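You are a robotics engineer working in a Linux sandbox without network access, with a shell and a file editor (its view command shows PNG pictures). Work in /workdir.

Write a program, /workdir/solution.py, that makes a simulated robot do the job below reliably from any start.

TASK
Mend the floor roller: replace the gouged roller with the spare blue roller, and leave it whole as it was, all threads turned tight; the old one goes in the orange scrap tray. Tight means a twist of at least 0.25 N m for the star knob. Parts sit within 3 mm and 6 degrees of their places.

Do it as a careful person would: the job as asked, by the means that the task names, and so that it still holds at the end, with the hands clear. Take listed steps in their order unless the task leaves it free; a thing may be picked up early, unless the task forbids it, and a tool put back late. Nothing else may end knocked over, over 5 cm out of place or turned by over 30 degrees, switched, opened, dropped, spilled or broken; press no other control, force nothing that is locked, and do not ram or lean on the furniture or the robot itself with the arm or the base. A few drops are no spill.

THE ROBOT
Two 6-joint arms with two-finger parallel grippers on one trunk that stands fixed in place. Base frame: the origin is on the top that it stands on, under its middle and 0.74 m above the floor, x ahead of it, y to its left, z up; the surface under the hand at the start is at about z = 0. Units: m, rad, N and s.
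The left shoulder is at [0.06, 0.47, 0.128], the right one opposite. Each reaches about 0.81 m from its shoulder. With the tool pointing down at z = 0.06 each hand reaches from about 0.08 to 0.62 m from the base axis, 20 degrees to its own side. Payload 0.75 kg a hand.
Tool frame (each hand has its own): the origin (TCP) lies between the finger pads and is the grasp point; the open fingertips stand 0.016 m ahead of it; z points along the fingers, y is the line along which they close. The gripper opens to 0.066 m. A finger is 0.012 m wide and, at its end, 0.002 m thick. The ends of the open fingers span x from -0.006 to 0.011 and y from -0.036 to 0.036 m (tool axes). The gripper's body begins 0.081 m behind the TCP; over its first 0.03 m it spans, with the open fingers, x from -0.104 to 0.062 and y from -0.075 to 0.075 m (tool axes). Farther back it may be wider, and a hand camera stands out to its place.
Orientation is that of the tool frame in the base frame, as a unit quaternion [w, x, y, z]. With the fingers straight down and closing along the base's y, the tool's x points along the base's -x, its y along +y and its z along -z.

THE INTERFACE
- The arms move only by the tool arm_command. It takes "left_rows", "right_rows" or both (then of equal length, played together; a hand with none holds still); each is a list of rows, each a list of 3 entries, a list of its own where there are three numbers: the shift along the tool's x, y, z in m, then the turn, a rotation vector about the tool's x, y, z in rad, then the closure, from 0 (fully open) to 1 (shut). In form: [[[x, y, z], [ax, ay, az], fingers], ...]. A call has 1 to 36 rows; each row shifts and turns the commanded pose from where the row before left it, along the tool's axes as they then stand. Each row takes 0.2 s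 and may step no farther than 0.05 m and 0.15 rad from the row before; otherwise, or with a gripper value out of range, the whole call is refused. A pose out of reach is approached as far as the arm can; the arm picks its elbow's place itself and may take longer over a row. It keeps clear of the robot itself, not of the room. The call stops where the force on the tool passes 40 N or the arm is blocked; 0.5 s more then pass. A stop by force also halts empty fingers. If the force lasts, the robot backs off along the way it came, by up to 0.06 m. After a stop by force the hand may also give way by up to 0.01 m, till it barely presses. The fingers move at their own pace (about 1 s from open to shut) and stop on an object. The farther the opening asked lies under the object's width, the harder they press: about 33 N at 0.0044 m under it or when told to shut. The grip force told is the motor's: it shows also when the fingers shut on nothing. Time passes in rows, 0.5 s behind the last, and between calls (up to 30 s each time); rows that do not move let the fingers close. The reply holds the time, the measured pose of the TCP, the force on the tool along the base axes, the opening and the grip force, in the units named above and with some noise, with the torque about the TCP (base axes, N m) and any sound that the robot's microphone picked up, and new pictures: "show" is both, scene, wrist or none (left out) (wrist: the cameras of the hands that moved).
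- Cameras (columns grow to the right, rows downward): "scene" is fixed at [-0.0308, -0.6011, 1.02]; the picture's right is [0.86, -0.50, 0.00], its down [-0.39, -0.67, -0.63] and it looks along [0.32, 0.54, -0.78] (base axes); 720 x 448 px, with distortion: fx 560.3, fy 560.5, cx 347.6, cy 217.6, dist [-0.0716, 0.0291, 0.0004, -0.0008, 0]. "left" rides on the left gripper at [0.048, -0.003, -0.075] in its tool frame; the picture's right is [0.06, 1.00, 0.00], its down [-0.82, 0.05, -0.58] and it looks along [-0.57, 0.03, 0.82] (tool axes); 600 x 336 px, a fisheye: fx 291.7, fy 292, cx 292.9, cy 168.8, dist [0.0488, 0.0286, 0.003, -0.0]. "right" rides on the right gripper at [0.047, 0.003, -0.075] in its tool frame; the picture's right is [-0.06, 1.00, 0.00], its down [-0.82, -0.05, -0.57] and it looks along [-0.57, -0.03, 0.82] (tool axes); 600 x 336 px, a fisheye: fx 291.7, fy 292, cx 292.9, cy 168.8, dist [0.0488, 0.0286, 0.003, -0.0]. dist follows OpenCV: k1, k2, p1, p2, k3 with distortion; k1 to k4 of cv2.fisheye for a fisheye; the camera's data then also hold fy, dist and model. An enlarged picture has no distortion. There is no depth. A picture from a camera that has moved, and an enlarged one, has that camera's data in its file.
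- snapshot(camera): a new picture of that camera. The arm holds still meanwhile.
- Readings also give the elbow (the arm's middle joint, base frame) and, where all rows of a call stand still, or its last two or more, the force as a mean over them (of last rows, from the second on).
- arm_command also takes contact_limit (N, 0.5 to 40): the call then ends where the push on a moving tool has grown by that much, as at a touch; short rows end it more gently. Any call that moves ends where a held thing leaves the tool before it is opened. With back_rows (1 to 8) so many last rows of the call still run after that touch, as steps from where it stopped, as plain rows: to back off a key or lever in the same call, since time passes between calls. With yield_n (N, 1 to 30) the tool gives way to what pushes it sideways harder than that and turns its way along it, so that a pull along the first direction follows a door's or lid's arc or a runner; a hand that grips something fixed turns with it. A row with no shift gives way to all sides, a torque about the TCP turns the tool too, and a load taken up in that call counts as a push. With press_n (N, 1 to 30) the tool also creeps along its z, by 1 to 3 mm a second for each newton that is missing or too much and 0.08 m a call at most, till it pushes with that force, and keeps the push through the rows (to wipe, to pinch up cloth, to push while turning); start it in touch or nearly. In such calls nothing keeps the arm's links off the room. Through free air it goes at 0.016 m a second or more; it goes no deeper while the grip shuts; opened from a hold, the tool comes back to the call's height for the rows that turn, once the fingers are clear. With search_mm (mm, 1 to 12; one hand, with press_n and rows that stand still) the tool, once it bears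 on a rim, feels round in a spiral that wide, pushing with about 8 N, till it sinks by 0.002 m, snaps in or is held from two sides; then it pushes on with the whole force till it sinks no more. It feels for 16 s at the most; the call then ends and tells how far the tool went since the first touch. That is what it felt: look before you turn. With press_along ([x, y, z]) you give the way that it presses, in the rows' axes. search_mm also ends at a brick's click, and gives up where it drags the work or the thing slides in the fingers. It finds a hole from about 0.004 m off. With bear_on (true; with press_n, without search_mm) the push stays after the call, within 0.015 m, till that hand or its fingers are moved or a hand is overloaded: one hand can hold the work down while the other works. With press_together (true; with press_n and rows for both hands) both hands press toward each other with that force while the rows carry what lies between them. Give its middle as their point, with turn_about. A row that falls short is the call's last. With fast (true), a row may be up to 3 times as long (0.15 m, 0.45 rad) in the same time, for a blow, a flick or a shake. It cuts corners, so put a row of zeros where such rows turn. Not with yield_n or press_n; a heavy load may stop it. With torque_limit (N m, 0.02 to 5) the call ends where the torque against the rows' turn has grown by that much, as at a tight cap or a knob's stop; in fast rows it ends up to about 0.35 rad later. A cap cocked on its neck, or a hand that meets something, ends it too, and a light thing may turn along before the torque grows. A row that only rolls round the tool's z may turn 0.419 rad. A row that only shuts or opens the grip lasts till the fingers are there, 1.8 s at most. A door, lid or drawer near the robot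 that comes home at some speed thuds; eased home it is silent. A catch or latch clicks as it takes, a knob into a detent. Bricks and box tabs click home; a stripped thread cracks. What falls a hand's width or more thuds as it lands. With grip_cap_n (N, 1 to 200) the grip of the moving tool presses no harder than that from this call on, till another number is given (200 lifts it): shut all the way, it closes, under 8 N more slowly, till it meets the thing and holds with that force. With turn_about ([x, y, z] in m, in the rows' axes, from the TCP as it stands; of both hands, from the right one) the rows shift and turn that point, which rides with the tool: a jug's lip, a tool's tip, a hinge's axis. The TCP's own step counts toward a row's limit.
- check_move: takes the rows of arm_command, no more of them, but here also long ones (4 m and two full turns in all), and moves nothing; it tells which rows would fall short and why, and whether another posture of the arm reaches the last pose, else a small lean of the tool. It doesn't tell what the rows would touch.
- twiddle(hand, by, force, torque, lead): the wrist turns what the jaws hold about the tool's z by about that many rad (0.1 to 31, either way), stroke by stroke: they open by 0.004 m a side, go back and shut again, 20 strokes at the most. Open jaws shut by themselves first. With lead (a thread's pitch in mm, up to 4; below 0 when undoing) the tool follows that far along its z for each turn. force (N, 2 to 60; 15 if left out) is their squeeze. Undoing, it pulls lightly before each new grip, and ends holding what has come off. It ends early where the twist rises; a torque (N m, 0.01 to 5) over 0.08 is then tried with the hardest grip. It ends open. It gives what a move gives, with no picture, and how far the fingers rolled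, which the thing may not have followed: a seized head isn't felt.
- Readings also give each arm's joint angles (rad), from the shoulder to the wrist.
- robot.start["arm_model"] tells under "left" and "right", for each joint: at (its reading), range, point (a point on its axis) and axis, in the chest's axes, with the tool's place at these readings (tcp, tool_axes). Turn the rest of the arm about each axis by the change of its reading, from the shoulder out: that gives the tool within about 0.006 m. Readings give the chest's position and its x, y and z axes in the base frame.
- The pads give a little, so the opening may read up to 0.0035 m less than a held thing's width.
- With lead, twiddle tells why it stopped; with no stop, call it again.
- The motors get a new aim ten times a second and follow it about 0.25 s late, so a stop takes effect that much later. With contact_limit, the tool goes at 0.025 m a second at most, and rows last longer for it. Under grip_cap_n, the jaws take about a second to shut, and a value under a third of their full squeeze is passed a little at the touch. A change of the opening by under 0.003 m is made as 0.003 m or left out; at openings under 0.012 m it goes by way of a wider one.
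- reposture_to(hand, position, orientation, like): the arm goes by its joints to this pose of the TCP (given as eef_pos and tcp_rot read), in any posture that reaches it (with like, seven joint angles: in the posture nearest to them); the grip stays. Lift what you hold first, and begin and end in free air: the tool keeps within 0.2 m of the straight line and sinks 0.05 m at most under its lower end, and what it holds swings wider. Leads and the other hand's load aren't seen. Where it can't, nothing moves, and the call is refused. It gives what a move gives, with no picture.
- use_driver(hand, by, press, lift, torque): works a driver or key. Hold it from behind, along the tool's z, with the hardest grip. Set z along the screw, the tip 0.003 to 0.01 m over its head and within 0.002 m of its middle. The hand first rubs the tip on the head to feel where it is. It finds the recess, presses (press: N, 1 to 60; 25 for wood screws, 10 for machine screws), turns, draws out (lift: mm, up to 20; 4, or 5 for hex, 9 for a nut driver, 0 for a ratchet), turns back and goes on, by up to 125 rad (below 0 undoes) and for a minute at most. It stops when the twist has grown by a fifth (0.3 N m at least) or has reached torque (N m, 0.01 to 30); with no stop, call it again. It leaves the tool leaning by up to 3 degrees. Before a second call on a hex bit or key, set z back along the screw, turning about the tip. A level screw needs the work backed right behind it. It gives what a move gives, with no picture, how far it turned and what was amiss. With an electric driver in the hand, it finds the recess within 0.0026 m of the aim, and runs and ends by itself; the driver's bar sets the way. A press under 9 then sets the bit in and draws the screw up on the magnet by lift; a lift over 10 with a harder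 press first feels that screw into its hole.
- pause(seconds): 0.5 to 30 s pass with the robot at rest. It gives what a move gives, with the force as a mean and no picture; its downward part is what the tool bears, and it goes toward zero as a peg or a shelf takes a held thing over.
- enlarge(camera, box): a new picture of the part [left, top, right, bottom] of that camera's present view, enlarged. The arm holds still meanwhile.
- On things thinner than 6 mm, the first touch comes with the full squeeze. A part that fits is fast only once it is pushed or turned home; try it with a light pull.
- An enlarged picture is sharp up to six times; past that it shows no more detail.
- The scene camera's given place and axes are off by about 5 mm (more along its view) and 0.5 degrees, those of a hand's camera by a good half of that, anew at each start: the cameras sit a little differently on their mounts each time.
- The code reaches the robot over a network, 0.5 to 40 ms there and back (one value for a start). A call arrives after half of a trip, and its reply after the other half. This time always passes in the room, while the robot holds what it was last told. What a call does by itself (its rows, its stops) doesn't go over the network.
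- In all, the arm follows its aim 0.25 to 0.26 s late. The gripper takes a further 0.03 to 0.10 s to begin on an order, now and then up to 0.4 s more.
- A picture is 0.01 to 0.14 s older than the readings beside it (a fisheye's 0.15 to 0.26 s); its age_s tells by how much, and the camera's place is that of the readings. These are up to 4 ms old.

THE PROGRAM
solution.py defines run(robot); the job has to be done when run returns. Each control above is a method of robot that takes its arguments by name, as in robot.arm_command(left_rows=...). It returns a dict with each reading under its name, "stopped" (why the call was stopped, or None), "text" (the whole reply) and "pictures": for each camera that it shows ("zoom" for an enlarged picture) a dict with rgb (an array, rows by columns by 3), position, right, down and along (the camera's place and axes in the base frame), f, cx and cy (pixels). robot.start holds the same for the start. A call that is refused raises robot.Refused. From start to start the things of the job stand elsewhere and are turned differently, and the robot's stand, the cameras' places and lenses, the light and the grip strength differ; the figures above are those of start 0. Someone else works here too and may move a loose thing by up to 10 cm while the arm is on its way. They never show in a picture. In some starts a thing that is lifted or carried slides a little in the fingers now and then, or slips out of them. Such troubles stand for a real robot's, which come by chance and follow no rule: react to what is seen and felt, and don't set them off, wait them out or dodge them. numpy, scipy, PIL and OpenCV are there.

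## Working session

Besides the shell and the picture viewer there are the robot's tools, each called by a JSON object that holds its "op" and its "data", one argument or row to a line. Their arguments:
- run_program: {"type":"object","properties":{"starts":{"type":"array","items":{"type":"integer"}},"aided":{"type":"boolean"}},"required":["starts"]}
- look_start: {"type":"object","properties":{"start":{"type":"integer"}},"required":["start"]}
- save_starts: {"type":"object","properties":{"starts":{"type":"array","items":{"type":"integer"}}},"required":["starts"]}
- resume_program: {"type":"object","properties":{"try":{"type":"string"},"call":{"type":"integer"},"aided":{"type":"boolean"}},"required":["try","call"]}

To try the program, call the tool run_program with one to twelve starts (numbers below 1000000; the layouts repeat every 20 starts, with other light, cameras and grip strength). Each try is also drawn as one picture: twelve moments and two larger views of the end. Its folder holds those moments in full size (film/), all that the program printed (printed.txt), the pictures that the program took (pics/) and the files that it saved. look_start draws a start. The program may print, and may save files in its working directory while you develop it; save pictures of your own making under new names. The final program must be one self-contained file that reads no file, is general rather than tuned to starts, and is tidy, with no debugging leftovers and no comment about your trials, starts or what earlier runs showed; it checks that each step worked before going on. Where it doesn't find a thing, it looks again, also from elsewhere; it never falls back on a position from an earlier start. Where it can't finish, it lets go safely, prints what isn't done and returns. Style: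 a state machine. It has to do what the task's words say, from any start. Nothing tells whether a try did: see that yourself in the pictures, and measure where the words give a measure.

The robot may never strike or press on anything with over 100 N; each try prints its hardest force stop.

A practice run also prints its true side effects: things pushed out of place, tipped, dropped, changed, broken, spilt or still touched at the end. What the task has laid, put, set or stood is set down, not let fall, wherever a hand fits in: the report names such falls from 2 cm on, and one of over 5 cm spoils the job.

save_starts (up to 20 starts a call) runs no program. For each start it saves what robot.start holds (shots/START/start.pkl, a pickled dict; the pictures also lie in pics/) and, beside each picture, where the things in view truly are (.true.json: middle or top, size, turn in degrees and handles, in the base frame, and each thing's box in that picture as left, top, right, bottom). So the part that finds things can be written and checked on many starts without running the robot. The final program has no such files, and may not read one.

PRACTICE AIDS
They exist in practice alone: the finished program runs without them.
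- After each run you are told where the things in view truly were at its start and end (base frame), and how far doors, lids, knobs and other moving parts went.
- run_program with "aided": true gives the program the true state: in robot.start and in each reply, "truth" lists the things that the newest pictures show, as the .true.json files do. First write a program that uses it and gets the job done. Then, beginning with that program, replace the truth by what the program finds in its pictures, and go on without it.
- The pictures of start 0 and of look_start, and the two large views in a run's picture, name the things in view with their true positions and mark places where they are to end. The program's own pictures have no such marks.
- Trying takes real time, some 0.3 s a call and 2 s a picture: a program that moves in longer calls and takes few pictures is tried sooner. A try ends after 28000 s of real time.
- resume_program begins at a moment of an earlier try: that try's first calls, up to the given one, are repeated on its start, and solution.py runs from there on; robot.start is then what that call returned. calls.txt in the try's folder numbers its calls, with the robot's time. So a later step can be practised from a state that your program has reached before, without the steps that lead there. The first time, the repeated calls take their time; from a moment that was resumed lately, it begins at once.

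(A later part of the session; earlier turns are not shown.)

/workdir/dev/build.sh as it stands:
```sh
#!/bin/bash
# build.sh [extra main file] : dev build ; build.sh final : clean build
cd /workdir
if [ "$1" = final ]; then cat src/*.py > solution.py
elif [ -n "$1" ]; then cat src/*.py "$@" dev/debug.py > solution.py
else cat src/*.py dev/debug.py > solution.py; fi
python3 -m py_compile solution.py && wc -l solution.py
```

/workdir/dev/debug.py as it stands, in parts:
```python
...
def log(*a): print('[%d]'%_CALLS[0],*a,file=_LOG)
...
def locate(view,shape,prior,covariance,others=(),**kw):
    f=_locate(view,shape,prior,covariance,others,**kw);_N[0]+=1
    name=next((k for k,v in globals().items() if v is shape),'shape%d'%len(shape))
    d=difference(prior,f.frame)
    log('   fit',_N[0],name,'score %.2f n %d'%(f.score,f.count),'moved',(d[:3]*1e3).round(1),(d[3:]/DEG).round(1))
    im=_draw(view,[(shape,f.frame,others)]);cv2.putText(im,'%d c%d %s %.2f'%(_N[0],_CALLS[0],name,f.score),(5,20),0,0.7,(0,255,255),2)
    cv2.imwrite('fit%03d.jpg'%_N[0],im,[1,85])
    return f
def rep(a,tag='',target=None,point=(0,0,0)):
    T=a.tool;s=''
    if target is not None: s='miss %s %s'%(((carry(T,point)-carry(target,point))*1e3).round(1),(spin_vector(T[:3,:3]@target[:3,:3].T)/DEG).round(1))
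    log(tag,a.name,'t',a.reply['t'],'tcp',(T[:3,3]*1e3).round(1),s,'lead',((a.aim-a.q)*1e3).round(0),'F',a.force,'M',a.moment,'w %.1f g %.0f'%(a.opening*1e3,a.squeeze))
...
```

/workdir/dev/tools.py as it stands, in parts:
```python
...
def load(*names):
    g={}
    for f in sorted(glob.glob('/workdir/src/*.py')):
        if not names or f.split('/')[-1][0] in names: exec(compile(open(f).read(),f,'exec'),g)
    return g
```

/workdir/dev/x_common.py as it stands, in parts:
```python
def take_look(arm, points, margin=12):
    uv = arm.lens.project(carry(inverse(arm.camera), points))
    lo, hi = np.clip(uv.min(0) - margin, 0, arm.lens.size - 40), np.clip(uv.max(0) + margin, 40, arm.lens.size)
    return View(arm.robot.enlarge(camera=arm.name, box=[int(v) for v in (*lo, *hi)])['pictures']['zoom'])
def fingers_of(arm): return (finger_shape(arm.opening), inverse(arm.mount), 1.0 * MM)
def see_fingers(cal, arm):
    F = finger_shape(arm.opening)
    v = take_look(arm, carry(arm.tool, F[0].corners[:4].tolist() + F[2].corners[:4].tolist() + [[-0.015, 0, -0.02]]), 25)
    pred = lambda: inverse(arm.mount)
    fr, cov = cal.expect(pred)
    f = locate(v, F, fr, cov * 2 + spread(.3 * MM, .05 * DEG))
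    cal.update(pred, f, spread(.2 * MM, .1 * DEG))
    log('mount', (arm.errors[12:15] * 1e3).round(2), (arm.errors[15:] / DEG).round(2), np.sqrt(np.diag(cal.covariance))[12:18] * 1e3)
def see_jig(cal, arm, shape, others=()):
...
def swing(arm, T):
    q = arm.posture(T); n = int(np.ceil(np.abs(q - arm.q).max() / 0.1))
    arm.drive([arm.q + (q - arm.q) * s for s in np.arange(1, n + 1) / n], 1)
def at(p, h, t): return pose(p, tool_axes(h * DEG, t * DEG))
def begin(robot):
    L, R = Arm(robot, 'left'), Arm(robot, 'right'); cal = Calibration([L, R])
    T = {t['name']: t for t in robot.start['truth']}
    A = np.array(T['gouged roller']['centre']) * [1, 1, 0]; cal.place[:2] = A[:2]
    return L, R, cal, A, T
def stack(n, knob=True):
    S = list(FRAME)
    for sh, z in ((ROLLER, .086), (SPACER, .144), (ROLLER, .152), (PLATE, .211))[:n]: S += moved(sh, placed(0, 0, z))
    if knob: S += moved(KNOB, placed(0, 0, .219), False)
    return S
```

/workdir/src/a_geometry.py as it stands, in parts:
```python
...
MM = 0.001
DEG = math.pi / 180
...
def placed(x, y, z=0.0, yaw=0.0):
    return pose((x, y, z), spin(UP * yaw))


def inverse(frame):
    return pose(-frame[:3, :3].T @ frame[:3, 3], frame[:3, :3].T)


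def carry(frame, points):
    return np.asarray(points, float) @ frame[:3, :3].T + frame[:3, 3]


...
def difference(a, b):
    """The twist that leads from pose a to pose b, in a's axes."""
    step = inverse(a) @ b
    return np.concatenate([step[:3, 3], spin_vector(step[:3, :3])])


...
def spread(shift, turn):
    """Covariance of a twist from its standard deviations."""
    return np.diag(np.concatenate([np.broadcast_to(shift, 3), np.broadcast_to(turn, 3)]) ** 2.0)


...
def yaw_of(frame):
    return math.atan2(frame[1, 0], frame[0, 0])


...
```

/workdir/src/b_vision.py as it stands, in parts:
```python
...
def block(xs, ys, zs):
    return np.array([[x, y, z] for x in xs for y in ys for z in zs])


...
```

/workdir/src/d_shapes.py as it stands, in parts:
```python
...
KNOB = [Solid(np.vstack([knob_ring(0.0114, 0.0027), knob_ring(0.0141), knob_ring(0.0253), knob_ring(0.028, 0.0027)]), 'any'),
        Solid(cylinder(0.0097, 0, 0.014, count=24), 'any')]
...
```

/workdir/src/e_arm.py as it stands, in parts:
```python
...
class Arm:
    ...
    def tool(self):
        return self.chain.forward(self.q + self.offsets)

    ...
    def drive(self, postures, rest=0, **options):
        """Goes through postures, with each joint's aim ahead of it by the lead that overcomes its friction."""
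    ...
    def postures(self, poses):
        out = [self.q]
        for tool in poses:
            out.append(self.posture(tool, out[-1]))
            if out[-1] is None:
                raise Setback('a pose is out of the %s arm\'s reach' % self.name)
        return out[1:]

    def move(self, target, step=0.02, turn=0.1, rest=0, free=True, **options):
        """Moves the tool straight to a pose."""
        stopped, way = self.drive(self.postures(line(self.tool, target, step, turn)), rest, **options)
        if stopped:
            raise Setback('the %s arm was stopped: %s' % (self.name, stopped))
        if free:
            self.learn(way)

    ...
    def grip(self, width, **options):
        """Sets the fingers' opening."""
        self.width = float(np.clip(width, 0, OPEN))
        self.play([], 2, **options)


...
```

```bash
cd /workdir
cat > dev/x3.py <<'E'
def see_part(arm, shape, prior, cov, others=()):
    pts = np.vstack([s.corners for s in shape])
    v = take_look(arm, carry(prior, pts), 25)
    f = locate(v, shape, inverse(arm.camera) @ prior, cov, [fingers_of(arm)] + list(others))
    return arm.camera @ f.frame, f
def show(tag, J, P):
    d = inverse(J) @ P
    log(tag, (d[:3, 3] * 1e3).round(1), 'axis', (d[:2, 2] / DEG).round(1), 'yaw %.1f' % (yaw_of(d) / DEG))
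def run(robot):
    L, R, cal, A, T = begin(robot)
    S = stack(4)
    swing(L, at(A + [-.04, .03, .33], -30, 40))
    see_fingers(cal, L); see_jig(cal, L, S)
    for d, h, t in (((-.02, .05, .29), -55, 55), ((-.03, 0, .29), 0, 45), ((-.01, .015, .28), -60, 20)):
        tg = at(A + d, h, t); L.move(tg, rest=2); see_jig(cal, L, S)
    J = cal.jig; lean = 15; z = .219; H = .0225
    K, f = see_part(L, KNOB, J @ placed(0, 0, z), spread(1.5 * MM, [1 * DEG, 1 * DEG, 5 * DEG])); show('knob', J, K)
    L.grip(.052)
    P = lambda h, z: J @ at((0, 0, z + H), h, lean)
    L.move(P(-60, z), .008); L.move(P(-120, z), turn=.13); rep(L, 'ready', P(-120, z))
    for i in range(40):
        L.grip(0.0, grip_cap_n=25); rep(L, 'grip', P(-120, z))
        z += 1.25 * MM / 3
        st, _ = L.drive(L.postures([P(h, z) for h in np.linspace(-120, 0, 17)[1:]]), 2); rep(L, 'turned', P(0, z))
        st, _ = L.drive(L.postures([P(0, z + .004), P(0, z + .008)]), 3); rep(L, 'pulled', P(0, z))
        if L.tool[2, 3] - P(0, z)[2, 3] > .0055: log('OFF', i); break
        L.drive(L.postures([P(0, z)]), 1); rep(L, 'eased', P(0, z))
        L.grip(.052)
        if i % 3 == 0: K, f = see_part(L, KNOB, J @ placed(0, 0, z), spread(1.5 * MM, [1 * DEG, 1 * DEG, 5 * DEG])); show('knob %.1f' % (z * 1e3), J, K)
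        L.drive(L.postures([P(h, z) for h in np.linspace(0, -120, 17)[1:]]), 1)
    K, f = see_part(L, KNOB, L.tool @ inverse(P(0, z)) @ J @ placed(0, 0, z), spread(2.5 * MM, [3 * DEG, 3 * DEG, 5 * DEG])); show('knob', J, K)
    hold = inverse(L.tool) @ K
    L.move(P(0, z + .02), .004); L.move(J @ at((-.03, .04, .29), -30, 35), rest=2)
    K, f = see_part(L, KNOB, L.tool @ hold, spread(2.5 * MM, [3 * DEG, 3 * DEG, 5 * DEG])); log(difference(hold, inverse(L.tool) @ K))
    see_jig(cal, L, stack(4, False), [(KNOB, inverse(L.camera) @ K, 1 * MM)])
    take_look(L, carry(J, block((-.016, .016), (-.016, .016), (.219, .235))))
E
dev/build.sh dev/x_common.py dev/x3.py
```

```text
839 solution.py
```

{"op": "run_program", "data": {
  "starts": [1,4],
  "aided": true
}}

```text
start 1: the program ran to its end; ended at 605 s after 273 calls; force stops 1, the hardest at 53 N; side effects: none; picture: runs/008_start1/film.png
truly, at the start (base frame, m): blue roller middle [0.25, 0.1, 0.049], turned -90.0 degrees; nylon spacer middle [0.25, 0.1, 0.082], turned -90.0 degrees; spare blue roller middle [0.285, -0.016, 0.029], turned -58.0 degrees; nylon spacer middle [0.25, 0.1, 0.148], turned -90.0 degrees; blue roller middle [0.25, 0.1, 0.181], turned -90.0 degrees; side plate bar middle [0.271, 0.1, 0.215], turned -90.0 degrees; star knob middle [0.25, 0.1, 0.233], turned -90.0 degrees; gouged roller middle [0.25, 0.1, 0.115], turned -90.0 degrees; scrap top [0.241, -0.163, 0.004], turned -126.0 degrees; hand roller frame middle [0.4, 0.1, 0.121], turned -90.0 degrees; roller leaflet middle [0.482, 0.433, 0.133], turned -90.0 degrees; orange scrap tray middle [0.241, -0.163, 0.015], turned -126.0 degrees
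truly, at the end (base frame, m): blue roller middle [0.251, 0.1, 0.049], turned -90.0 degrees; nylon spacer middle [0.251, 0.1, 0.082], turned -90.0 degrees; spare blue roller middle [0.285, -0.016, 0.029], turned -58.0 degrees; nylon spacer middle [0.251, 0.1, 0.148], turned -90.0 degrees; blue roller middle [0.251, 0.1, 0.181], turned -90.0 degrees; side plate bar middle [0.272, 0.1, 0.215], turned -90.0 degrees; star knob middle [0.144, -0.007, 0.016], turned -27.0 degrees; gouged roller middle [0.251, 0.1, 0.115], turned -90.0 degrees; scrap top [0.241, -0.163, 0.004], turned -126.0 degrees; hand roller frame middle [0.4, 0.1, 0.121], turned -90.0 degrees; orange scrap tray middle [0.241, -0.163, 0.015], turned -126.0 degrees
real 1160 s, calls 273

start 4: the program ran to its end; ended at 31 s after 23 calls; force stops 0; side effects: jr knob is still touched; picture: runs/008_start4/film.png
truly, at the start (base frame, m): blue roller middle [0.3, 0.0, 0.049], turned -90.0 degrees; nylon spacer middle [0.3, 0.0, 0.082], turned -90.0 degrees; spare blue roller middle [0.199, -0.067, 0.029], turned -21.0 degrees; nylon spacer middle [0.3, 0.0, 0.148], turned -90.0 degrees; blue roller middle [0.3, 0.0, 0.181], turned -90.0 degrees; side plate bar middle [0.321, 0.0, 0.215], turned -90.0 degrees; star knob middle [0.3, 0.0, 0.233], turned -90.0 degrees; gouged roller middle [0.3, 0.0, 0.115], turned -90.0 degrees; scrap top [0.253, -0.28, 0.004], turned 46.0 degrees; roller leaflet middle [0.528, 0.359, 0.133], turned -106.0 degrees; hand roller frame middle [0.45, 0.0, 0.121], turned -90.0 degrees; orange scrap tray middle [0.253, -0.28, 0.015], turned 46.0 degrees
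truly, at the end (base frame, m): blue roller middle [0.3, 0.0, 0.049], turned -90.0 degrees; nylon spacer middle [0.3, 0.0, 0.082], turned -90.0 degrees; spare blue roller middle [0.199, -0.067, 0.029], turned -21.0 degrees; nylon spacer middle [0.3, 0.0, 0.148], turned -90.0 degrees; blue roller middle [0.3, 0.0, 0.181], turned -90.0 degrees; side plate bar middle [0.321, 0.0, 0.215], turned -90.0 degrees; star knob middle [0.3, 0.0, 0.233], turned -90.0 degrees; gouged roller middle [0.3, 0.0, 0.115], turned -90.0 degrees; scrap top [0.253, -0.28, 0.004], turned 46.0 degrees; hand roller frame middle [0.449, 0.0, 0.121], turned -90.0 degrees; orange scrap tray middle [0.253, -0.28, 0.015], turned 46.0 degrees
real 44 s, calls 23
```

```bash
cd /workdir; grep -v "fit " runs/008_start1/log.txt | cut -c1-200 | sed 's/lead.*F/F/' | head -120; echo; grep -v "fit " runs/008_start4/log.txt | cut -c1-220 | head -30
```

```text
[2] mount [3.79 2.87 0.21] [-0.09 -0.1  -0.34] [0.2823 0.2861 0.2077 2.1858 2.0223 1.6293]
[3] cal [ 0.14  0.03  0.01 -1.72  0.35 -1.15] [ 0.    0.    0.   -0.01  0.   -0.01] [3.8 2.9 0.2] [ 0.2531  0.104  -0.      0.0234]
[5] cal [ 0.03 -0.19  0.14 -1.2  -0.36 -2.41] [ 0.01  0.02 -0.02 -0.03 -0.02 -0.02] [3.8 2.9 0.2] [0.2516 0.102  0.0003 0.0006]
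[7] cal [ 0.03 -0.29  0.16 -1.11 -0.24 -2.46] [ 0.03  0.   -0.03  0.07  0.03 -0.02] [3.8 3.  0.2] [0.2514 0.1027 0.0004 0.0012]
[9] cal [ 0.04 -0.34  0.16 -1.14 -0.18 -2.48] [ 0.03 -0.02  0.01 -0.06  0.03 -0.1 ] [3.9 3.  0.3] [0.2515 0.103  0.0006 0.0021]
[10] knob [  0.1  -0.  218.8] axis [0.1 0. ] yaw -0.1
[13]    reply arm_command 21.2 None ['left hand out of reach, approached as far as the arm can: row 1 (row 1: joint 6 at its end (1 is at the shoulder); short by 0.002 m and 0.105 rad)']
[13] ready left t 21.2 tcp [252.8 102.2 243. ] miss [ 1.3 -0.7  0.9] [-0.3  0.3 59.6] F [-4.3  8.2 -5.2] M [-0.33 -0.02  0.04] w 51.8 g 0
[14] grip left t 22.7 tcp [252.5 102.1 243.1] miss [ 1.1 -0.9  1. ] [-0.3  0.2 59.5] F [-3.3  5.9  0.4] M [-0.05 -0.27  0.01] w 38.5 g 22
[15]    reply arm_command 23.4 None ['left hand out of reach, approached as far as the arm can: row 1 (row 1: joint 6 at its end (1 is at the shoulder); short by 0.001 m and 0.122 rad)']
[15] turned left t 23.4 tcp [252.4 101.7 243.1] miss [ 1.  -1.3  0.6] [ -0.2  -0.3 -60.4] F [0.4 3.  1.1] M [0.17 0.42 0.03] w 38.5 g 23
[16] pulled left t 25.0 tcp [251.9 104.  243.3] miss [0.4 1.  0.8] [  0.4   0.3 -60.6] F [ -3.8   9.1 -15.4] M [-0.49  0.15  0.02] w 38.5 g 22
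[17] eased left t 25.9 tcp [252.1 101.9 243.1] miss [ 0.6 -1.1  0.6] [  0.2  -0.3 -60.7] F [ 1.3 -1.9  3.2] M [ 0.47 -0.02  0.08] w 38.5 g 22
[19] knob 219.4 [  0.4  -0.8 219.1] axis [-0.2  0.5] yaw -0.2
[20]    reply arm_command 28.0 None ['left hand out of reach, approached as far as the arm can: row 1 (row 1: joint 6 at its end (1 is at the shoulder); short by 0.001 m and 0.122 rad)']
[21] grip left t 29.3 tcp [252.3 101.  243.4] miss [ 0.9 -2.   0.9] [-0.4 -0.3 59.2] F [-0.2 -0.7  0.6] M [ 0.13 -0.14  0.09] w 38.5 g 22
[22] turned left t 33.5 tcp [251.6  97.8 240.5] miss [ 0.1 -5.1 -2.4] [ 1.9 23.1 59.9] F [-6.9 17.   8.7] M [-0.57 -1.71 -0.01] w 37.8 g 19
[23] pulled left t 35.0 tcp [251.2  96.8 241.1] miss [-0.3 -6.2 -1.8] [ 3.6 22.9 60.3] F [-6.3 14.3  3. ] M [-0.28 -1.3   0.09] w 37.4 g 20
[24] eased left t 35.9 tcp [251.2  96.8 241. ] miss [-0.3 -6.2 -1.9] [ 3.6 22.8 60.4] F [-0.1  8.6 13.7] M [-0.13 -0.38 -0.15] w 37.4 g 19
[27] grip left t 43.5 tcp [254.2  99.4 239.6] miss [ 2.8 -3.6 -3.4] [ 0.1 -0.3 59.3] F [ 4.8 -8.4  1.9] M [0.09 0.16 0.01] w 37.1 g 23
[28] turned left t 47.7 tcp [250.1  95.5 240.4] miss [-1.4 -7.5 -3. ] [ 1.8 23.6 58.9] F [-4.8 12.8  8.3] M [-0.69 -1.3  -0.13] w 37.1 g 23
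[29] pulled left t 49.2 tcp [250.1  95.2 240.8] miss [-1.4 -7.8 -2.5] [ 3.1 23.5 59.3] F [0.3 3.5 9.1] M [-0.05 -0.99  0.  ] w 37.1 g 23
[30] eased left t 50.1 tcp [250.   95.2 240.7] miss [-1.5 -7.8 -2.6] [ 3.1 23.5 59.3] F [-3.8 14.   4.7] M [-0.64 -0.44 -0.08] w 37.1 g 23
[33]    reply arm_command 56.2 stopped in row 1 (left hand): the force on the tool passed its limit at 53 N (the readings are from after the stop); the commanded pose is now the measured one ['stops s
[33] grip left t 56.2 tcp [210.4 110.3 234.2] miss [-41.1   7.3  -9.2] [ 7.2  3.4 64. ] F [-1.5  3.3  0.6] M [-0.12 -0.13  0.13] w 47.2 g 0
[34]    reply arm_command 57.2 None ['left hand out of reach, approached as far as the arm can: row 2 (row 2: joint 6 at its end (1 is at the shoulder); short by 0.006 m and 0.122 rad)', 'stops so far
[34] turned left t 57.2 tcp [216.5 116.2 233. ] miss [-34.9  13.2 -10.8] [  1.5   6.5 -61.3] F [-1.9  3.7  1.6] M [-0.32 -0.17  0.32] w 19.4 g 0
[35]    reply arm_command 58.7 None ['stops so far: 1, the hardest at 53 N']
[35] pulled left t 58.7 tcp [216.  113.3 237.3] miss [-35.4  10.3  -6.4] [  1.5   5.5 -63.8] F [ 1.2 -1.7 -4.3] M [-0.25  0.    0.05] w 0.0 g 12
[36]    reply arm_command 59.6 None ['stops so far: 1, the hardest at 53 N']
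[36] eased left t 59.6 tcp [216.7 112.  236.3] miss [-34.7   9.   -7.5] [  1.3   5.2 -63.7] F [ 2.9 -5.9  5.2] M [0.26 0.11 0.02] w 0.0 g 12
[37]    reply arm_command 61.1 None ['stops so far: 1, the hardest at 53 N']
[38] knob 220.7 [  1.1   0.3 219.3] axis [0.8 0.6] yaw -21.7
[39]    reply arm_command 62.1 None ['left hand out of reach, approached as far as the arm can: row 1 (row 1: joint 6 at its end (1 is at the shoulder); short by 0.001 m and 0.122 rad)', 'stops so far
[40]    reply arm_command 64.4 None ['stops so far: 1, the hardest at 53 N']
[40] grip left t 64.4 tcp [215.6 111.8 236.9] miss [-35.9   8.8  -6.9] [ 4.7  1.6 56.1] F [ 1.8 -3.3  2.6] M [0.28 0.01 0.08] w 0.0 g 8
[41]    reply arm_command 68.6 None ['stops so far: 1, the hardest at 53 N']
[41] turned left t 68.6 tcp [197.5 101.1 223.8] miss [-54.   -1.9 -20.4] [ 9.1 25.8 56.1] F [-8.4  6.8 -0.9] M [-0.11 -0.48 -0.09] w 0.0 g 9
[42]    reply arm_command 70.1 None ['stops so far: 1, the hardest at 53 N']
[42] pulled left t 70.1 tcp [200.8 101.7 228.3] miss [-50.7  -1.3 -15.9] [ 9.7 25.6 56.4] F [-2.9 -1.8  2.9] M [ 0.29 -0.12 -0.07] w 0.0 g 9
[43]    reply arm_command 71.0 None ['stops so far: 1, the hardest at 53 N']
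[43] eased left t 71.0 tcp [200.8 101.6 227.9] miss [-50.7  -1.4 -16.2] [ 9.7 25.1 56.9] F [-2.9 -0.6  3.7] M [ 0.22  0.04 -0.12] w 0.0 g 9
[44]    reply arm_command 72.7 None ['stops so far: 1, the hardest at 53 N']
[45]    reply arm_command 76.9 None ['stops so far: 1, the hardest at 53 N']
[46]    reply arm_command 79.4 None ['stops so far: 1, the hardest at 53 N']
[46] grip left t 79.4 tcp [215.8 113.7 232.5] miss [-35.6  10.7 -11.7] [ 5.6  1.3 56.1] F [ 1.6 -1.4 -0.6] M [ 0.24  0.14 -0.03] w 0.0 g 25
[47]    reply arm_command 83.5 None ['stops so far: 1, the hardest at 53 N']
[47] turned left t 83.5 tcp [198.1 100.2 224.5] miss [-53.4  -2.8 -20.1] [ 9.  25.9 55.9] F [-5.7  2.3  0.7] M [ 0.01 -0.39 -0.15] w 0.0 g 26
[48]    reply arm_command 85.0 None ['stops so far: 1, the hardest at 53 N']
[48] pulled left t 85.0 tcp [201.4 100.5 229. ] miss [-50.1  -2.5 -15.6] [ 9.9 25.5 56.3] F [-4.5  1.3 -0.5] M [ 0.23 -0.01 -0.03] w 0.0 g 26
[49]    reply arm_command 86.0 None ['stops so far: 1, the hardest at 53 N']
[49] eased left t 86.0 tcp [201.4 100.4 228.7] miss [-50.1  -2.6 -15.9] [ 9.8 25.1 56.7] F [-0.7 -0.7  4.1] M [ 0.24  0.06 -0.14] w 0.0 g 26
[50]    reply arm_command 87.5 None ['stops so far: 1, the hardest at 53 N']
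[51]    reply arm_command 91.6 None ['stops so far: 1, the hardest at 53 N']
[52]    reply arm_command 94.2 None ['stops so far: 1, the hardest at 53 N']
[52] grip left t 94.2 tcp [216.3 114.5 233.2] miss [-35.2  11.5 -11.4] [ 5.8  1.  56.3] F [-1.1  2.4 -4.5] M [0.33 0.03 0.02] w 0.0 g 26
[53]    reply arm_command 98.3 None ['stops so far: 1, the hardest at 53 N']
[53] turned left t 98.3 tcp [198.  102.5 225.2] miss [-53.4  -0.5 -19.8] [ 9.3 25.7 56. ] F [-7.9  6.1  0.2] M [-0.11 -0.5  -0.09] w 0.0 g 26
[54]    reply arm_command 99.8 None ['stops so far: 1, the hardest at 53 N']
[54] pulled left t 99.8 tcp [201.4 102.4 229.6] miss [-50.1  -0.6 -15.5] [ 9.8 25.7 56.5] F [-5.4  2.5  0.1] M [ 0.06 -0.2   0.02] w 0.0 g 26
[55]    reply arm_command 100.8 None ['stops so far: 1, the hardest at 53 N']
[55] eased left t 100.8 tcp [201.6 102.7 229.2] miss [-49.8  -0.3 -15.8] [ 9.8 24.8 57.1] F [-4.9  5.9  0.2] M [ 0.04  0.04 -0.07] w 0.0 g 26
[56]    reply arm_command 102.4 None ['stops so far: 1, the hardest at 53 N']
[57] knob 221.9 [  1.4   3.4 221.4] axis [-0.2  1. ] yaw -4.8
[58]    reply arm_command 106.7 None ['stops so far: 1, the hardest at 53 N']
[59]    reply arm_command 109.0 None ['stops so far: 1, the hardest at 53 N']
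[59] grip left t 109.0 tcp [217.2 113.7 234.3] miss [-34.2  10.7 -10.7] [ 5.4  1.3 56.4] F [ 1.2 -3.  -0.2] M [0.26 0.02 0.02] w 0.0 g 25
[60]    reply arm_command 113.1 None ['stops so far: 1, the hardest at 53 N']
[60] turned left t 113.1 tcp [198.5 101.2 225.5] miss [-53.   -1.8 -20. ] [ 9.1 25.5 56. ] F [-7.3  6.7 -1. ] M [-0.15 -0.46 -0.06] w 0.0 g 26
[61]    reply arm_command 114.7 None ['stops so far: 1, the hardest at 53 N']
[61] pulled left t 114.7 tcp [201.5 101.3 230.1] miss [-50.   -1.7 -15.4] [10.  25.8 56.5] F [-9.8 10.6 -5.2] M [-0.2  -0.24  0.09] w 0.0 g 26
[62]    reply arm_command 115.6 None ['stops so far: 1, the hardest at 53 N']
[62] eased left t 115.6 tcp [201.6  99.8 229.5] miss [-49.8  -3.2 -15.9] [ 9.5 24.8 56.9] F [ 1.2 -7.1  9.6] M [ 0.2  -0.06 -0.11] w 0.0 g 25
[63]    reply arm_command 117.1 None ['stops so far: 1, the hardest at 53 N']
[64]    reply arm_command 121.4 None ['stops so far: 1, the hardest at 53 N']
[65]    reply arm_command 124.0 None ['stops so far: 1, the hardest at 53 N']
[65] grip left t 124.0 tcp [216.5 113.6 235.4] miss [-34.9  10.6 -10.1] [ 5.4  1.3 56.4] F [ 1.2 -2.9 -0.1] M [0.23 0.14 0.04] w 0.0 g 14
[66]    reply arm_command 128.1 None ['stops so far: 1, the hardest at 53 N']
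[66] turned left t 128.1 tcp [199.1 101.  226.8] miss [-52.4  -2.  -19.1] [ 9.3 25.7 55.9] F [-7.5  6.5 -0.6] M [-0.14 -0.48 -0.06] w 0.0 g 14
[67]    reply arm_command 129.6 None ['stops so far: 1, the hardest at 53 N']
[67] pulled left t 129.6 tcp [201.4 101.5 230.4] miss [-50.1  -1.5 -15.5] [ 9.9 25.4 56.2] F [-4.8  2.3 -0.8] M [-0.03 -0.21  0.04] w 0.0 g 14
[68]    reply arm_command 130.5 None ['stops so far: 1, the hardest at 53 N']
[68] eased left t 130.5 tcp [201.5 101.6 230.1] miss [-50.   -1.4 -15.8] [ 9.8 24.9 56.6] F [-6.4  7.6 -1.5] M [ 0.14  0.1  -0.1 ] w 0.0 g 14
[69]    reply arm_command 132.1 None ['stops so far: 1, the hardest at 53 N']
[70]    reply arm_command 136.2 None ['stops so far: 1, the hardest at 53 N']
[71]    reply arm_command 138.7 None ['stops so far: 1, the hardest at 53 N']
[71] grip left t 138.7 tcp [216.1 113.4 235.2] miss [-35.4  10.4 -10.7] [ 5.4  1.2 56.3] F [-0.3 -0.2 -2.3] M [ 0.2  -0.02  0.02] w 0.0 g 2
[72]    reply arm_command 142.9 None ['stops so far: 1, the hardest at 53 N']
[72] turned left t 142.9 tcp [198.7 101.3 226.8] miss [-52.7  -1.7 -19.5] [ 9.2 25.8 56.1] F [-5.1  2.1  2.3] M [ 0.06 -0.29 -0.15] w 0.0 g 2
[73]    reply arm_command 144.4 None ['stops so far: 1, the hardest at 53 N']
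[73] pulled left t 144.4 tcp [202.1 100.8 231. ] miss [-49.3  -2.2 -15.3] [ 9.7 25.4 56.1] F [-5.1  1.1  0.9] M [ 0.2  -0.14 -0.05] w 0.0 g 1
[74]    reply arm_command 145.3 None ['stops so far: 1, the hardest at 53 N']
[74] eased left t 145.3 tcp [202.   99.9 230.7] miss [-49.5  -3.1 -15.6] [ 9.5 25.1 56.8] F [-0.3 -3.9  8.5] M [ 0.21 -0.06 -0.14] w 0.0 g 2
[75]    reply arm_command 146.8 None ['stops so far: 1, the hardest at 53 N']
[76] knob 223.2 [  1.    3.1 222.2] axis [0.4 0.5] yaw 15.7
[77]    reply arm_command 151.3 None ['stops so far: 1, the hardest at 53 N']
[78]    reply arm_command 153.6 None ['stops so far: 1, the hardest at 53 N']
[78] grip left t 153.6 tcp [216.9 114.  235.1] miss [-34.5  11.  -11.2] [ 5.8  1.1 56.4] F [-0.9  0.4 -1.6] M [ 0.29  0.04 -0.04] w 0.0 g 26
[79]    reply arm_command 157.7 None ['stops so far: 1, the hardest at 53 N']
[79] turned left t 157.7 tcp [198.6 101.5 226.7] miss [-52.8  -1.5 -19.9] [ 9.1 25.5 55.7] F [-7.6  5.7 -0.5] M [-0.09 -0.42 -0.07] w 0.0 g 26
[80]    reply arm_command 159.2 None ['stops so far: 1, the hardest at 53 N']
[80] pulled left t 159.2 tcp [202.1 100.8 231.4] miss [-49.4  -2.2 -15.3] [ 9.9 25.5 56.2] F [-2.6 -1.8  2.2] M [ 0.21 -0.09 -0.08] w 0.0 g 26
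[81]    reply arm_command 160.2 None ['stops so far: 1, the hardest at 53 N']
[81] eased left t 160.2 tcp [202.2 100.4 231. ] miss [-49.3  -2.6 -15.7] [ 9.7 25.  56.9] F [ 0.6 -5.4  8.3] M [ 0.2   0.03 -0.12] w 0.0 g 25
[82]    reply arm_command 161.7 None ['stops so far: 1, the hardest at 53 N']
[83]    reply arm_command 165.8 None ['stops so far: 1, the hardest at 53 N']
[84]    reply arm_command 168.3 None ['stops so far: 1, the hardest at 53 N']
[84] grip left t 168.3 tcp [217.6 112.4 235.5] miss [-33.9   9.4 -11.2] [ 5.4  1.3 56.3] F [-0.5 -0.2 -3.5] M [-0.27 -0.2   0.02] w 0.0 g 7
[85]    reply arm_command 172.5 None ['stops so far: 1, the hardest at 53 N']
[85] turned left t 172.5 tcp [198.9 100.8 227.3] miss [-52.5  -2.2 -19.8] [ 9.2 25.7 55.9] F [-8.5  6.9 -1.4] M [-0.13 -0.41 -0.1 ] w 0.0 g 7
[86]    reply arm_command 174.0 None ['stops so far: 1, the hardest at 53 N']
[86] pulled left t 174.0 tcp [202.1 101.1 231.7] miss [-49.4  -1.9 -15.4] [ 9.8 25.4 56.3] F [-6.3  4.1 -1.5] M [ 0.02 -0.18  0.  ] w 0.0 g 7
[87]    reply arm_command 174.9 None ['stops so far: 1, the hardest at 53 N']
[87] eased left t 174.9 tcp [202.1 101.  231.4] miss [-49.3  -2.  -15.7] [ 9.7 25.  56.8] F [-2.6  1.8  3.3] M [ 0.22  0.1  -0.14] w 0.0 g 7
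[88]    reply arm_command 176.5 None ['stops so far: 1, the hardest at 53 N']
[89]    reply arm_command 180.6 None ['stops so far: 1, the hardest at 53 N']
[90]    reply arm_command 183.1 None ['stops so far: 1, the hardest at 53 N']
[90] grip left t 183.1 tcp [216.6 112.8 237.4] miss [-34.8   9.8  -9.7] [ 5.4  1.3 56.3] F [ 0.6 -1.1 -1.2] M [0.23 0.   0.  ] w 0.0 g 12
[91]    reply arm_command 187.2 None ['stops so far: 1, the hardest at 53 N']
[91] turned left t 187.2 tcp [198.9 101.2 228.2] miss [-52.5  -1.8 -19.4] [ 9.3 25.8 56. ] F [-8.2  7.6  0.5] M [-0.08 -0.43 -0.1 ] w 0.0 g 12

[3] mount [ 2.85  2.32 -0.65] [-0.05  0.23 -0.02] [0.2789 0.2867 0.2072 2.1461 1.9747 1.6259]
[4] cal [-0.25  0.    0.04  1.5   1.16  0.26] [-0.    0.    0.    0.01  0.01  0.  ] [ 2.8  2.3 -0.7] [ 0.2915 -0.0038 -0.     -0.0155]
[6] cal [-0.19 -0.04  0.1   1.26  1.42  0.83] [-0.01  0.01  0.    0.   -0.04  0.  ] [ 2.9  2.4 -0.6] [ 0.2919 -0.0022  0.     -0.0052]
[8] cal [-0.2  -0.12  0.14  1.32  1.54  0.8 ] [ 0.01 -0.01  0.    0.03  0.08  0.01] [ 2.9  2.4 -0.6] [ 0.2918 -0.0016  0.0002 -0.005 ]
[10] cal [-0.21 -0.11  0.11  1.31  1.55  0.78] [ 0.01 -0.03  0.02 -0.05  0.04 -0.01] [ 2.9  2.4 -0.6] [ 0.2919 -0.0018  0.0003 -0.0049]
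[11] knob [  0.1  -0.1 219.1] axis [ 0.1 -0.1] yaw 0.0
[13]    reply arm_command 24.1 None ['left hand out of reach, approached as far as the arm can: row 6 (row 6: joint 6 at its end (1 is at the shoulder); short by 0.008 m and 0.017 rad)']
[14]    reply arm_command 24.9 None ['left hand out of reach, approached as far as the arm can: row 1 (row 1: joint 6 at its end (1 is at the shoulder); short by 0.001 m and 0.105 rad)']
[14] ready left t 24.9 tcp [292.1   1.  248.3] miss [0.3 2.8 6.5] [-1.3 -0.1 61.7] lead [ -110.   181.  -282.   298.   256. -1168.] F [-6.9 14.2 -7.4] M [-0.22 -0.06 -0.04] w 52.1 g 0
[15] grip left t 26.4 tcp [290.9   0.2 248.4] miss [-1.   1.9  6.6] [-1.3  0.  61.4] lead [ -112.   180.  -281.   296.   256. -1166.] F [-5.9 13.3 -0.5] M [-0.17 -0.21  0.  ] w 38.6 g 22
[16]    reply arm_command 27.1 None ['left hand out of reach, approached as far as the arm can: row 1 (row 1: joint 6 at its end (1 is at the shoulder); short by 0.001 m and 0.122 rad)']
[16] turned left t 27.1 tcp [290.9   0.2 248.4] miss [-1.   2.   6.2] [ -0.6  -1.1 -58.6] lead [  12.  330. -523.  -15.  480.  215.] F [-5.  12.4  0.3] M [-0.21 -0.13  0.02] w 38.6 g 22
[17] pulled left t 28.6 tcp [290.8   0.  248.4] miss [-1.1  1.8  6.2] [ -0.5  -1.2 -58.4] lead [  10.  352. -591.  -14.  525.  190.] F [ 3.6 -2.7 -0.2] M [-0.52  0.34 -0.14] w 38.6 g 22
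[17] OFF 0
[18] knob [  0.   -0.1 219. ] axis [ 0.3 -0.5] yaw -59.8
[19]    reply arm_command 29.6 None ['left hand out of reach, approached as far as the arm can: row 1 (row 1: joint 6 at its end (1 is at the shoulder); short by 0.003 m and 0.14 rad)']
[20]    reply arm_command 30.3 None ['left hand out of reach, approached as far as the arm can: row 1 (row 1: joint 6 at its end (1 is at the shoulder); short by 0.01 m and 0.122 rad)']
[21] [ 0.0004 -0.0001 -0.0001 -0.0067 -0.0177  0.0079]
[22] cal [-0.2  -0.2   0.19  1.28  1.6   0.83] [ 0.01 -0.04  0.   -0.03  0.09 -0.06] [ 2.9  2.4 -0.6] [ 0.2917 -0.0012  0.0004 -0.0039]
```

View /workdir/runs/008_start1/film.png

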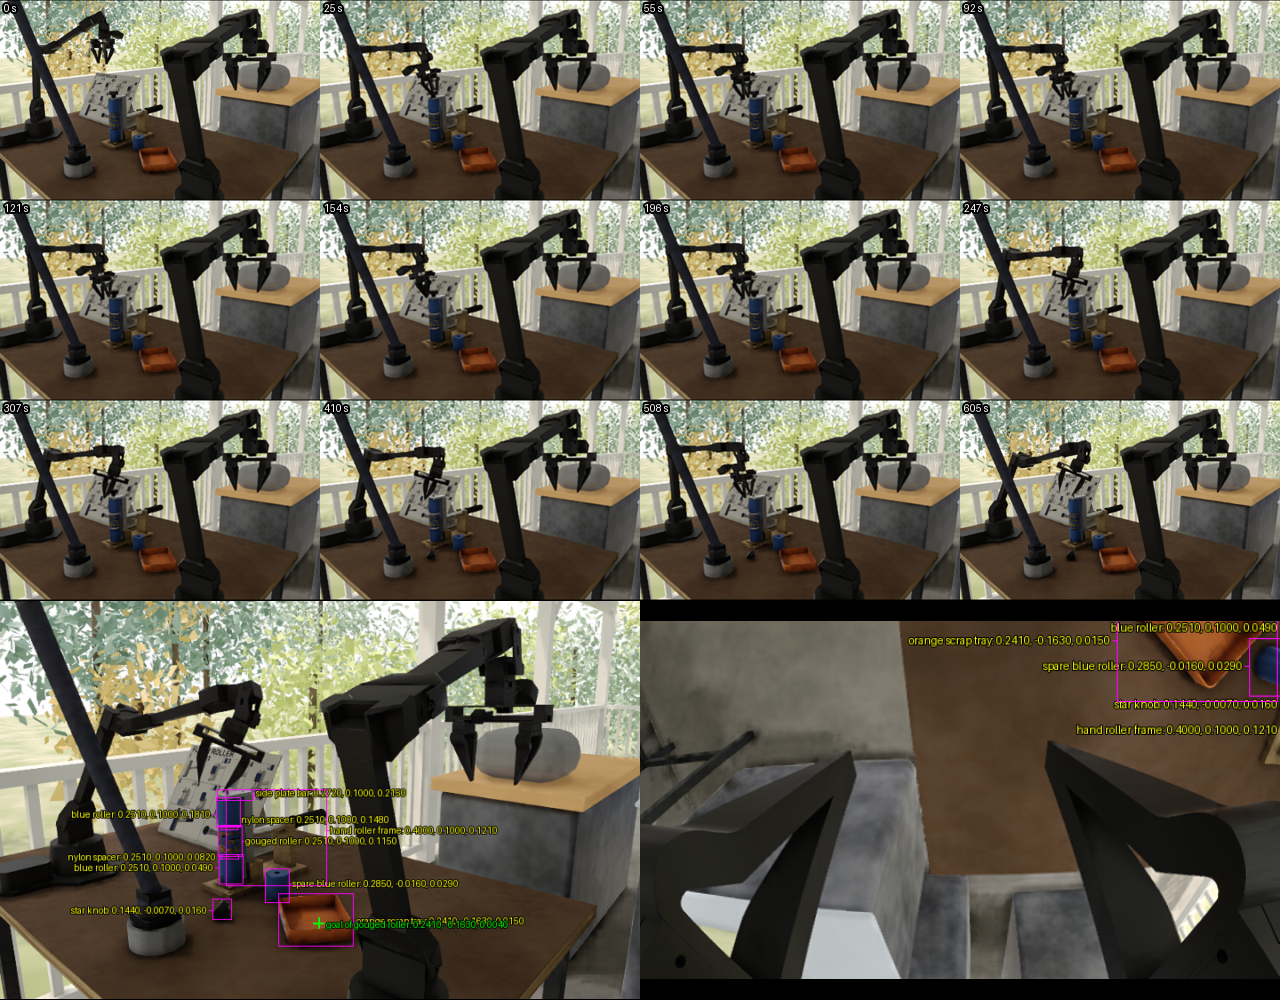

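```bash
cd /workdir && grep -E "knob |KNOB" runs/008_start1/log.txt | cut -c1-200 ; head -40 runs/008_start1/calls.txt; python3 - <<'E'
import pickle
s=pickle.load(open('shots/1/start.pkl','rb'))
print(s['arm_model']['left']['range'], s['arm_model']['right']['range'])
print({k:v for k,v in s['pictures']['left'].items() if k!='rgb'})
E
ls -la --time-style=full-iso runs/008_start1/*.jpg | awk '{print $7,$9}'; uptime; ps aux | head -20
```

```text
[10]    fit 6 KNOB score 0.71 n 227 moved [ 0.1 -0.  -0.2] [-0.   0.1 -0.1]
[10] knob [  0.1  -0.  218.8] axis [0.1 0. ] yaw -0.1
[19]    fit 7 KNOB score 0.65 n 253 moved [ 0.4 -0.8 -0.3] [-0.5 -0.2 -0.2]
[19] knob 219.4 [  0.4  -0.8 219.1] axis [-0.2  0.5] yaw -0.2
[38]    fit 8 KNOB score 0.67 n 151 moved [ 1.1  0.3 -1.4] [ -0.8   0.7 -21.7]
[38] knob 220.7 [  1.1   0.3 219.3] axis [0.8 0.6] yaw -21.7
[57]    fit 9 KNOB score 0.60 n 221 moved [ 1.4  3.4 -0.5] [-1.  -0.2 -4.8]
[57] knob 221.9 [  1.4   3.4 221.4] axis [-0.2  1. ] yaw -4.8
[76]    fit 10 KNOB score 0.50 n 217 moved [ 1.   3.1 -1. ] [-0.5  0.5 15.7]
[76] knob 223.2 [  1.    3.1 222.2] axis [0.4 0.5] yaw 15.7
[95]    fit 11 KNOB score 0.63 n 215 moved [ 1.4  3.3 -0.9] [-0.8 -0.   7.2]
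[95] knob 224.4 [  1.4   3.3 223.5] axis [-0.1  0.8] yaw 7.2
[114]    fit 12 KNOB score 0.62 n 221 moved [ 1.3  3.3 -1.2] [-0.7  0.4  7.1]
[114] knob 225.7 [  1.3   3.3 224.4] axis [0.3 0.7] yaw 7.1
[133]    fit 13 KNOB score 0.40 n 222 moved [ 0.8  3.7 -2.3] [  1.4   1.8 -14.8]
[133] knob 226.9 [  0.8   3.7 224.6] axis [ 1.6 -1.6] yaw -14.7
[152]    fit 14 KNOB score 0.62 n 220 moved [ 1.2  3.2 -1.8] [-0.9  0.2 14.7]
[152] knob 228.2 [  1.2   3.2 226.4] axis [0.  0.9] yaw 14.7
[171]    fit 15 KNOB score 0.61 n 225 moved [ 1.1  3.4 -1.9] [ -0.8  -0.4 -14. ]
[171] knob 229.4 [  1.1   3.4 227.5] axis [-0.3  0.8] yaw -14.0
[190]    fit 16 KNOB score 0.22 n 191 moved [ 0.2 -1.  -0. ] [-1.2  0.2  0.8]
[190] knob 230.7 [  0.2  -1.  230.6] axis [0.1 1.2] yaw 0.8
[209]    fit 17 KNOB score 0.22 n 210 moved [ 3.8  2.7 -2.2] [ 0.4  0.2 -6.2]
[209] knob 231.9 [  3.8   2.7 229.7] axis [ 0.2 -0.4] yaw -6.2
[228]    fit 18 KNOB score 0.11 n 183 moved [ 2.6 -0.4 -5.4] [0.2 0.5 0.3]
[228] knob 233.2 [  2.6  -0.4 227.8] axis [ 0.5 -0.1] yaw 0.3
[247]    fit 19 KNOB score 0.30 n 209 moved [ 6.2 -1.5 -1.5] [-3.1  0.8  1. ]
[247] knob 234.4 [  6.2  -1.5 232.9] axis [0.8 3.1] yaw 0.9
[266]    fit 20 KNOB score 0.21 n 192 moved [ 0.4 -0.4  0.4] [0.4 0.1 1.1]
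[266] knob 235.7 [  0.4  -0.4 236. ] axis [ 0.1 -0.4] yaw 1.1
[268]    fit 21 KNOB score 0.08 n 260 moved [ 7.7 -2.6 -1.5] [ 3.3  1.6 -0. ]
[268] knob [-36.2  -3.5 216.2] axis [ 1.2 -6.9] yaw -64.2
[271]    fit 22 KNOB score 0.11 n 251 moved [-6.8  6.2  2.8] [-4.  -4.  -9.2]
1 7.0 s arm_command
2 7.0 s enlarge
3 7.3 s enlarge
4 9.8 s arm_command
5 9.8 s enlarge
6 13.2 s arm_command
7 13.3 s enlarge
8 17.0 s arm_command
9 17.0 s enlarge
10 17.4 s enlarge
11 18.8 s arm_command
12 20.5 s arm_command
13 21.2 s arm_command
14 22.7 s arm_command
15 23.4 s arm_command
16 25.0 s arm_command
17 25.9 s arm_command
18 27.0 s arm_command
19 27.1 s enlarge
20 28.0 s arm_command
21 29.3 s arm_command
22 33.5 s arm_command
23 35.0 s arm_command
24 35.9 s arm_command
25 37.9 s arm_command
26 42.0 s arm_command
27 43.5 s arm_command
28 47.7 s arm_command
29 49.2 s arm_command
30 50.1 s arm_command
31 51.3 s arm_command
32 55.4 s arm_command
33 56.2 s arm_command
34 57.2 s arm_command
35 58.7 s arm_command
36 59.6 s arm_command
37 61.1 s arm_command
38 61.1 s enlarge
39 62.1 s arm_command
40 64.4 s arm_command
[[-3.05433, 3.05433], [-1.81514, 1.22173], [0.0, 0.0], [0.03491, 3.10669], [-3.05433, 3.05433], [-1.8326, 2.19911], [-3.05433, 3.05433]] [[-3.05433, 3.05433], [-1.81514, 1.22173], [0.0, 0.0], [0.03491, 3.10669], [-3.05433, 3.05433], [-1.8326, 2.19911], [-3.05433, 3.05433]]
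{'position': array([0.2351, 0.2089, 0.4493]), 'right': array([-0.0587,  0.9982,  0.0119]), 'down': array([0.8205, 0.0414, 0.57  ]), 'along': array([ 0.5686,  0.0433, -0.8215]), 'f': 291.7, 'cx': 292.9, 'cy': 168.8, 'fy': 292.0, 'dist': array([ 0.0488,  0.0286,  0.003 , -0.    ]), 'model': 'fisheye', 'age_s': 0.176}
04:42:34.327739698 runs/008_start1/fit001.jpg
04:42:35.810150783 runs/008_start1/fit002.jpg
04:42:38.383967388 runs/008_start1/fit003.jpg
04:42:41.642586121 runs/008_start1/fit004.jpg
04:42:44.556698440 runs/008_start1/fit005.jpg
04:42:45.801358035 runs/008_start1/fit006.jpg
04:43:05.537790034 runs/008_start1/fit007.jpg
04:44:52.691676578 runs/008_start1/fit008.jpg
04:46:41.178936995 runs/008_start1/fit009.jpg
04:48:38.824310744 runs/008_start1/fit010.jpg
04:50:32.647722250 runs/008_start1/fit011.jpg
04:52:29.882083238 runs/008_start1/fit012.jpg
04:54:27.862904763 runs/008_start1/fit013.jpg
04:56:18.991881482 runs/008_start1/fit014.jpg
04:58:08.272596598 runs/008_start1/fit015.jpg
04:58:57.732421241 runs/008_start1/fit016.jpg
04:59:40.435936723 runs/008_start1/fit017.jpg
05:00:19.394405209 runs/008_start1/fit018.jpg
05:00:55.407032698 runs/008_start1/fit019.jpg
05:01:28.048641908 runs/008_start1/fit020.jpg
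05:01:33.981053372 runs/008_start1/fit021.jpg
05:01:47.131752117 runs/008_start1/fit022.jpg
05:01:48.170414616 runs/008_start1/fit023.jpg
 05:02:35 up 46 min,  0 users,  load average: 0.10, 0.05, 0.02
USER       PID %CPU %MEM    VSZ   RSS TTY      STAT START   TIME COMMAND
root         1  0.3  0.3  65248 12824 ?        S<Ll 04:15   0:09 /process_api --firecracker-init --addr 0.0.0.0:2024 --max-ws-buffer-size 32768 --block-local-connections --log-vsock-port 5002 --control-vsock-port 5001 --listen-vsock-port 2024 --tcp-readiness-only --auth-required
root         2  0.0  0.0      0     0 ?        S    04:15   0:00 [kthreadd]
root         3  0.0  0.0      0     0 ?        S    04:15   0:00 [pool_workqueue_release]
root         4  0.0  0.0      0     0 ?        I<   04:15   0:00 [kworker/R-rcu_gp]
root         5  0.0  0.0      0     0 ?        I<   04:15   0:00 [kworker/R-sync_wq]
root         6  0.0  0.0      0     0 ?        I<   04:15   0:00 [kworker/R-kvfree_rcu_reclaim]
root         7  0.0  0.0      0     0 ?        I<   04:15   0:00 [kworker/R-slub_flushwq]
root         8  0.0  0.0      0     0 ?        I<   04:15   0:00 [kworker/R-netns]
root        10  0.0  0.0      0     0 ?        I<   04:15   0:00 [kworker/0:0H-kblockd]
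root        11  0.0  0.0      0     0 ?        I    04:15   0:00 [kworker/0:1-virtio_vsock]
root        13  0.0  0.0      0     0 ?        I<   04:15   0:00 [kworker/R-mm_percpu_wq]
root        14  0.0  0.0      0     0 ?        S    04:15   0:00 [ksoftirqd/0]
root        15  0.0  0.0      0     0 ?        I    04:15   0:00 [rcu_preempt]
root        16  0.0  0.0      0     0 ?        S    04:15   0:00 [rcu_exp_par_gp_kthread_worker/0]
root        17  0.0  0.0      0     0 ?        S    04:15   0:00 [rcu_exp_gp_kthread_worker]
root        18  0.0  0.0      0     0 ?        S    04:15   0:00 [migration/0]
root        19  0.0  0.0      0     0 ?        I<   04:15   0:00 [kworker/R-vmap_drain]
root        20  0.0  0.0      0     0 ?        I<   04:15   0:00 [kworker/R-vmap_drain_helpers]
root        21  0.0  0.0      0     0 ?        S    04:15   0:00 [cpuhp/0]
```

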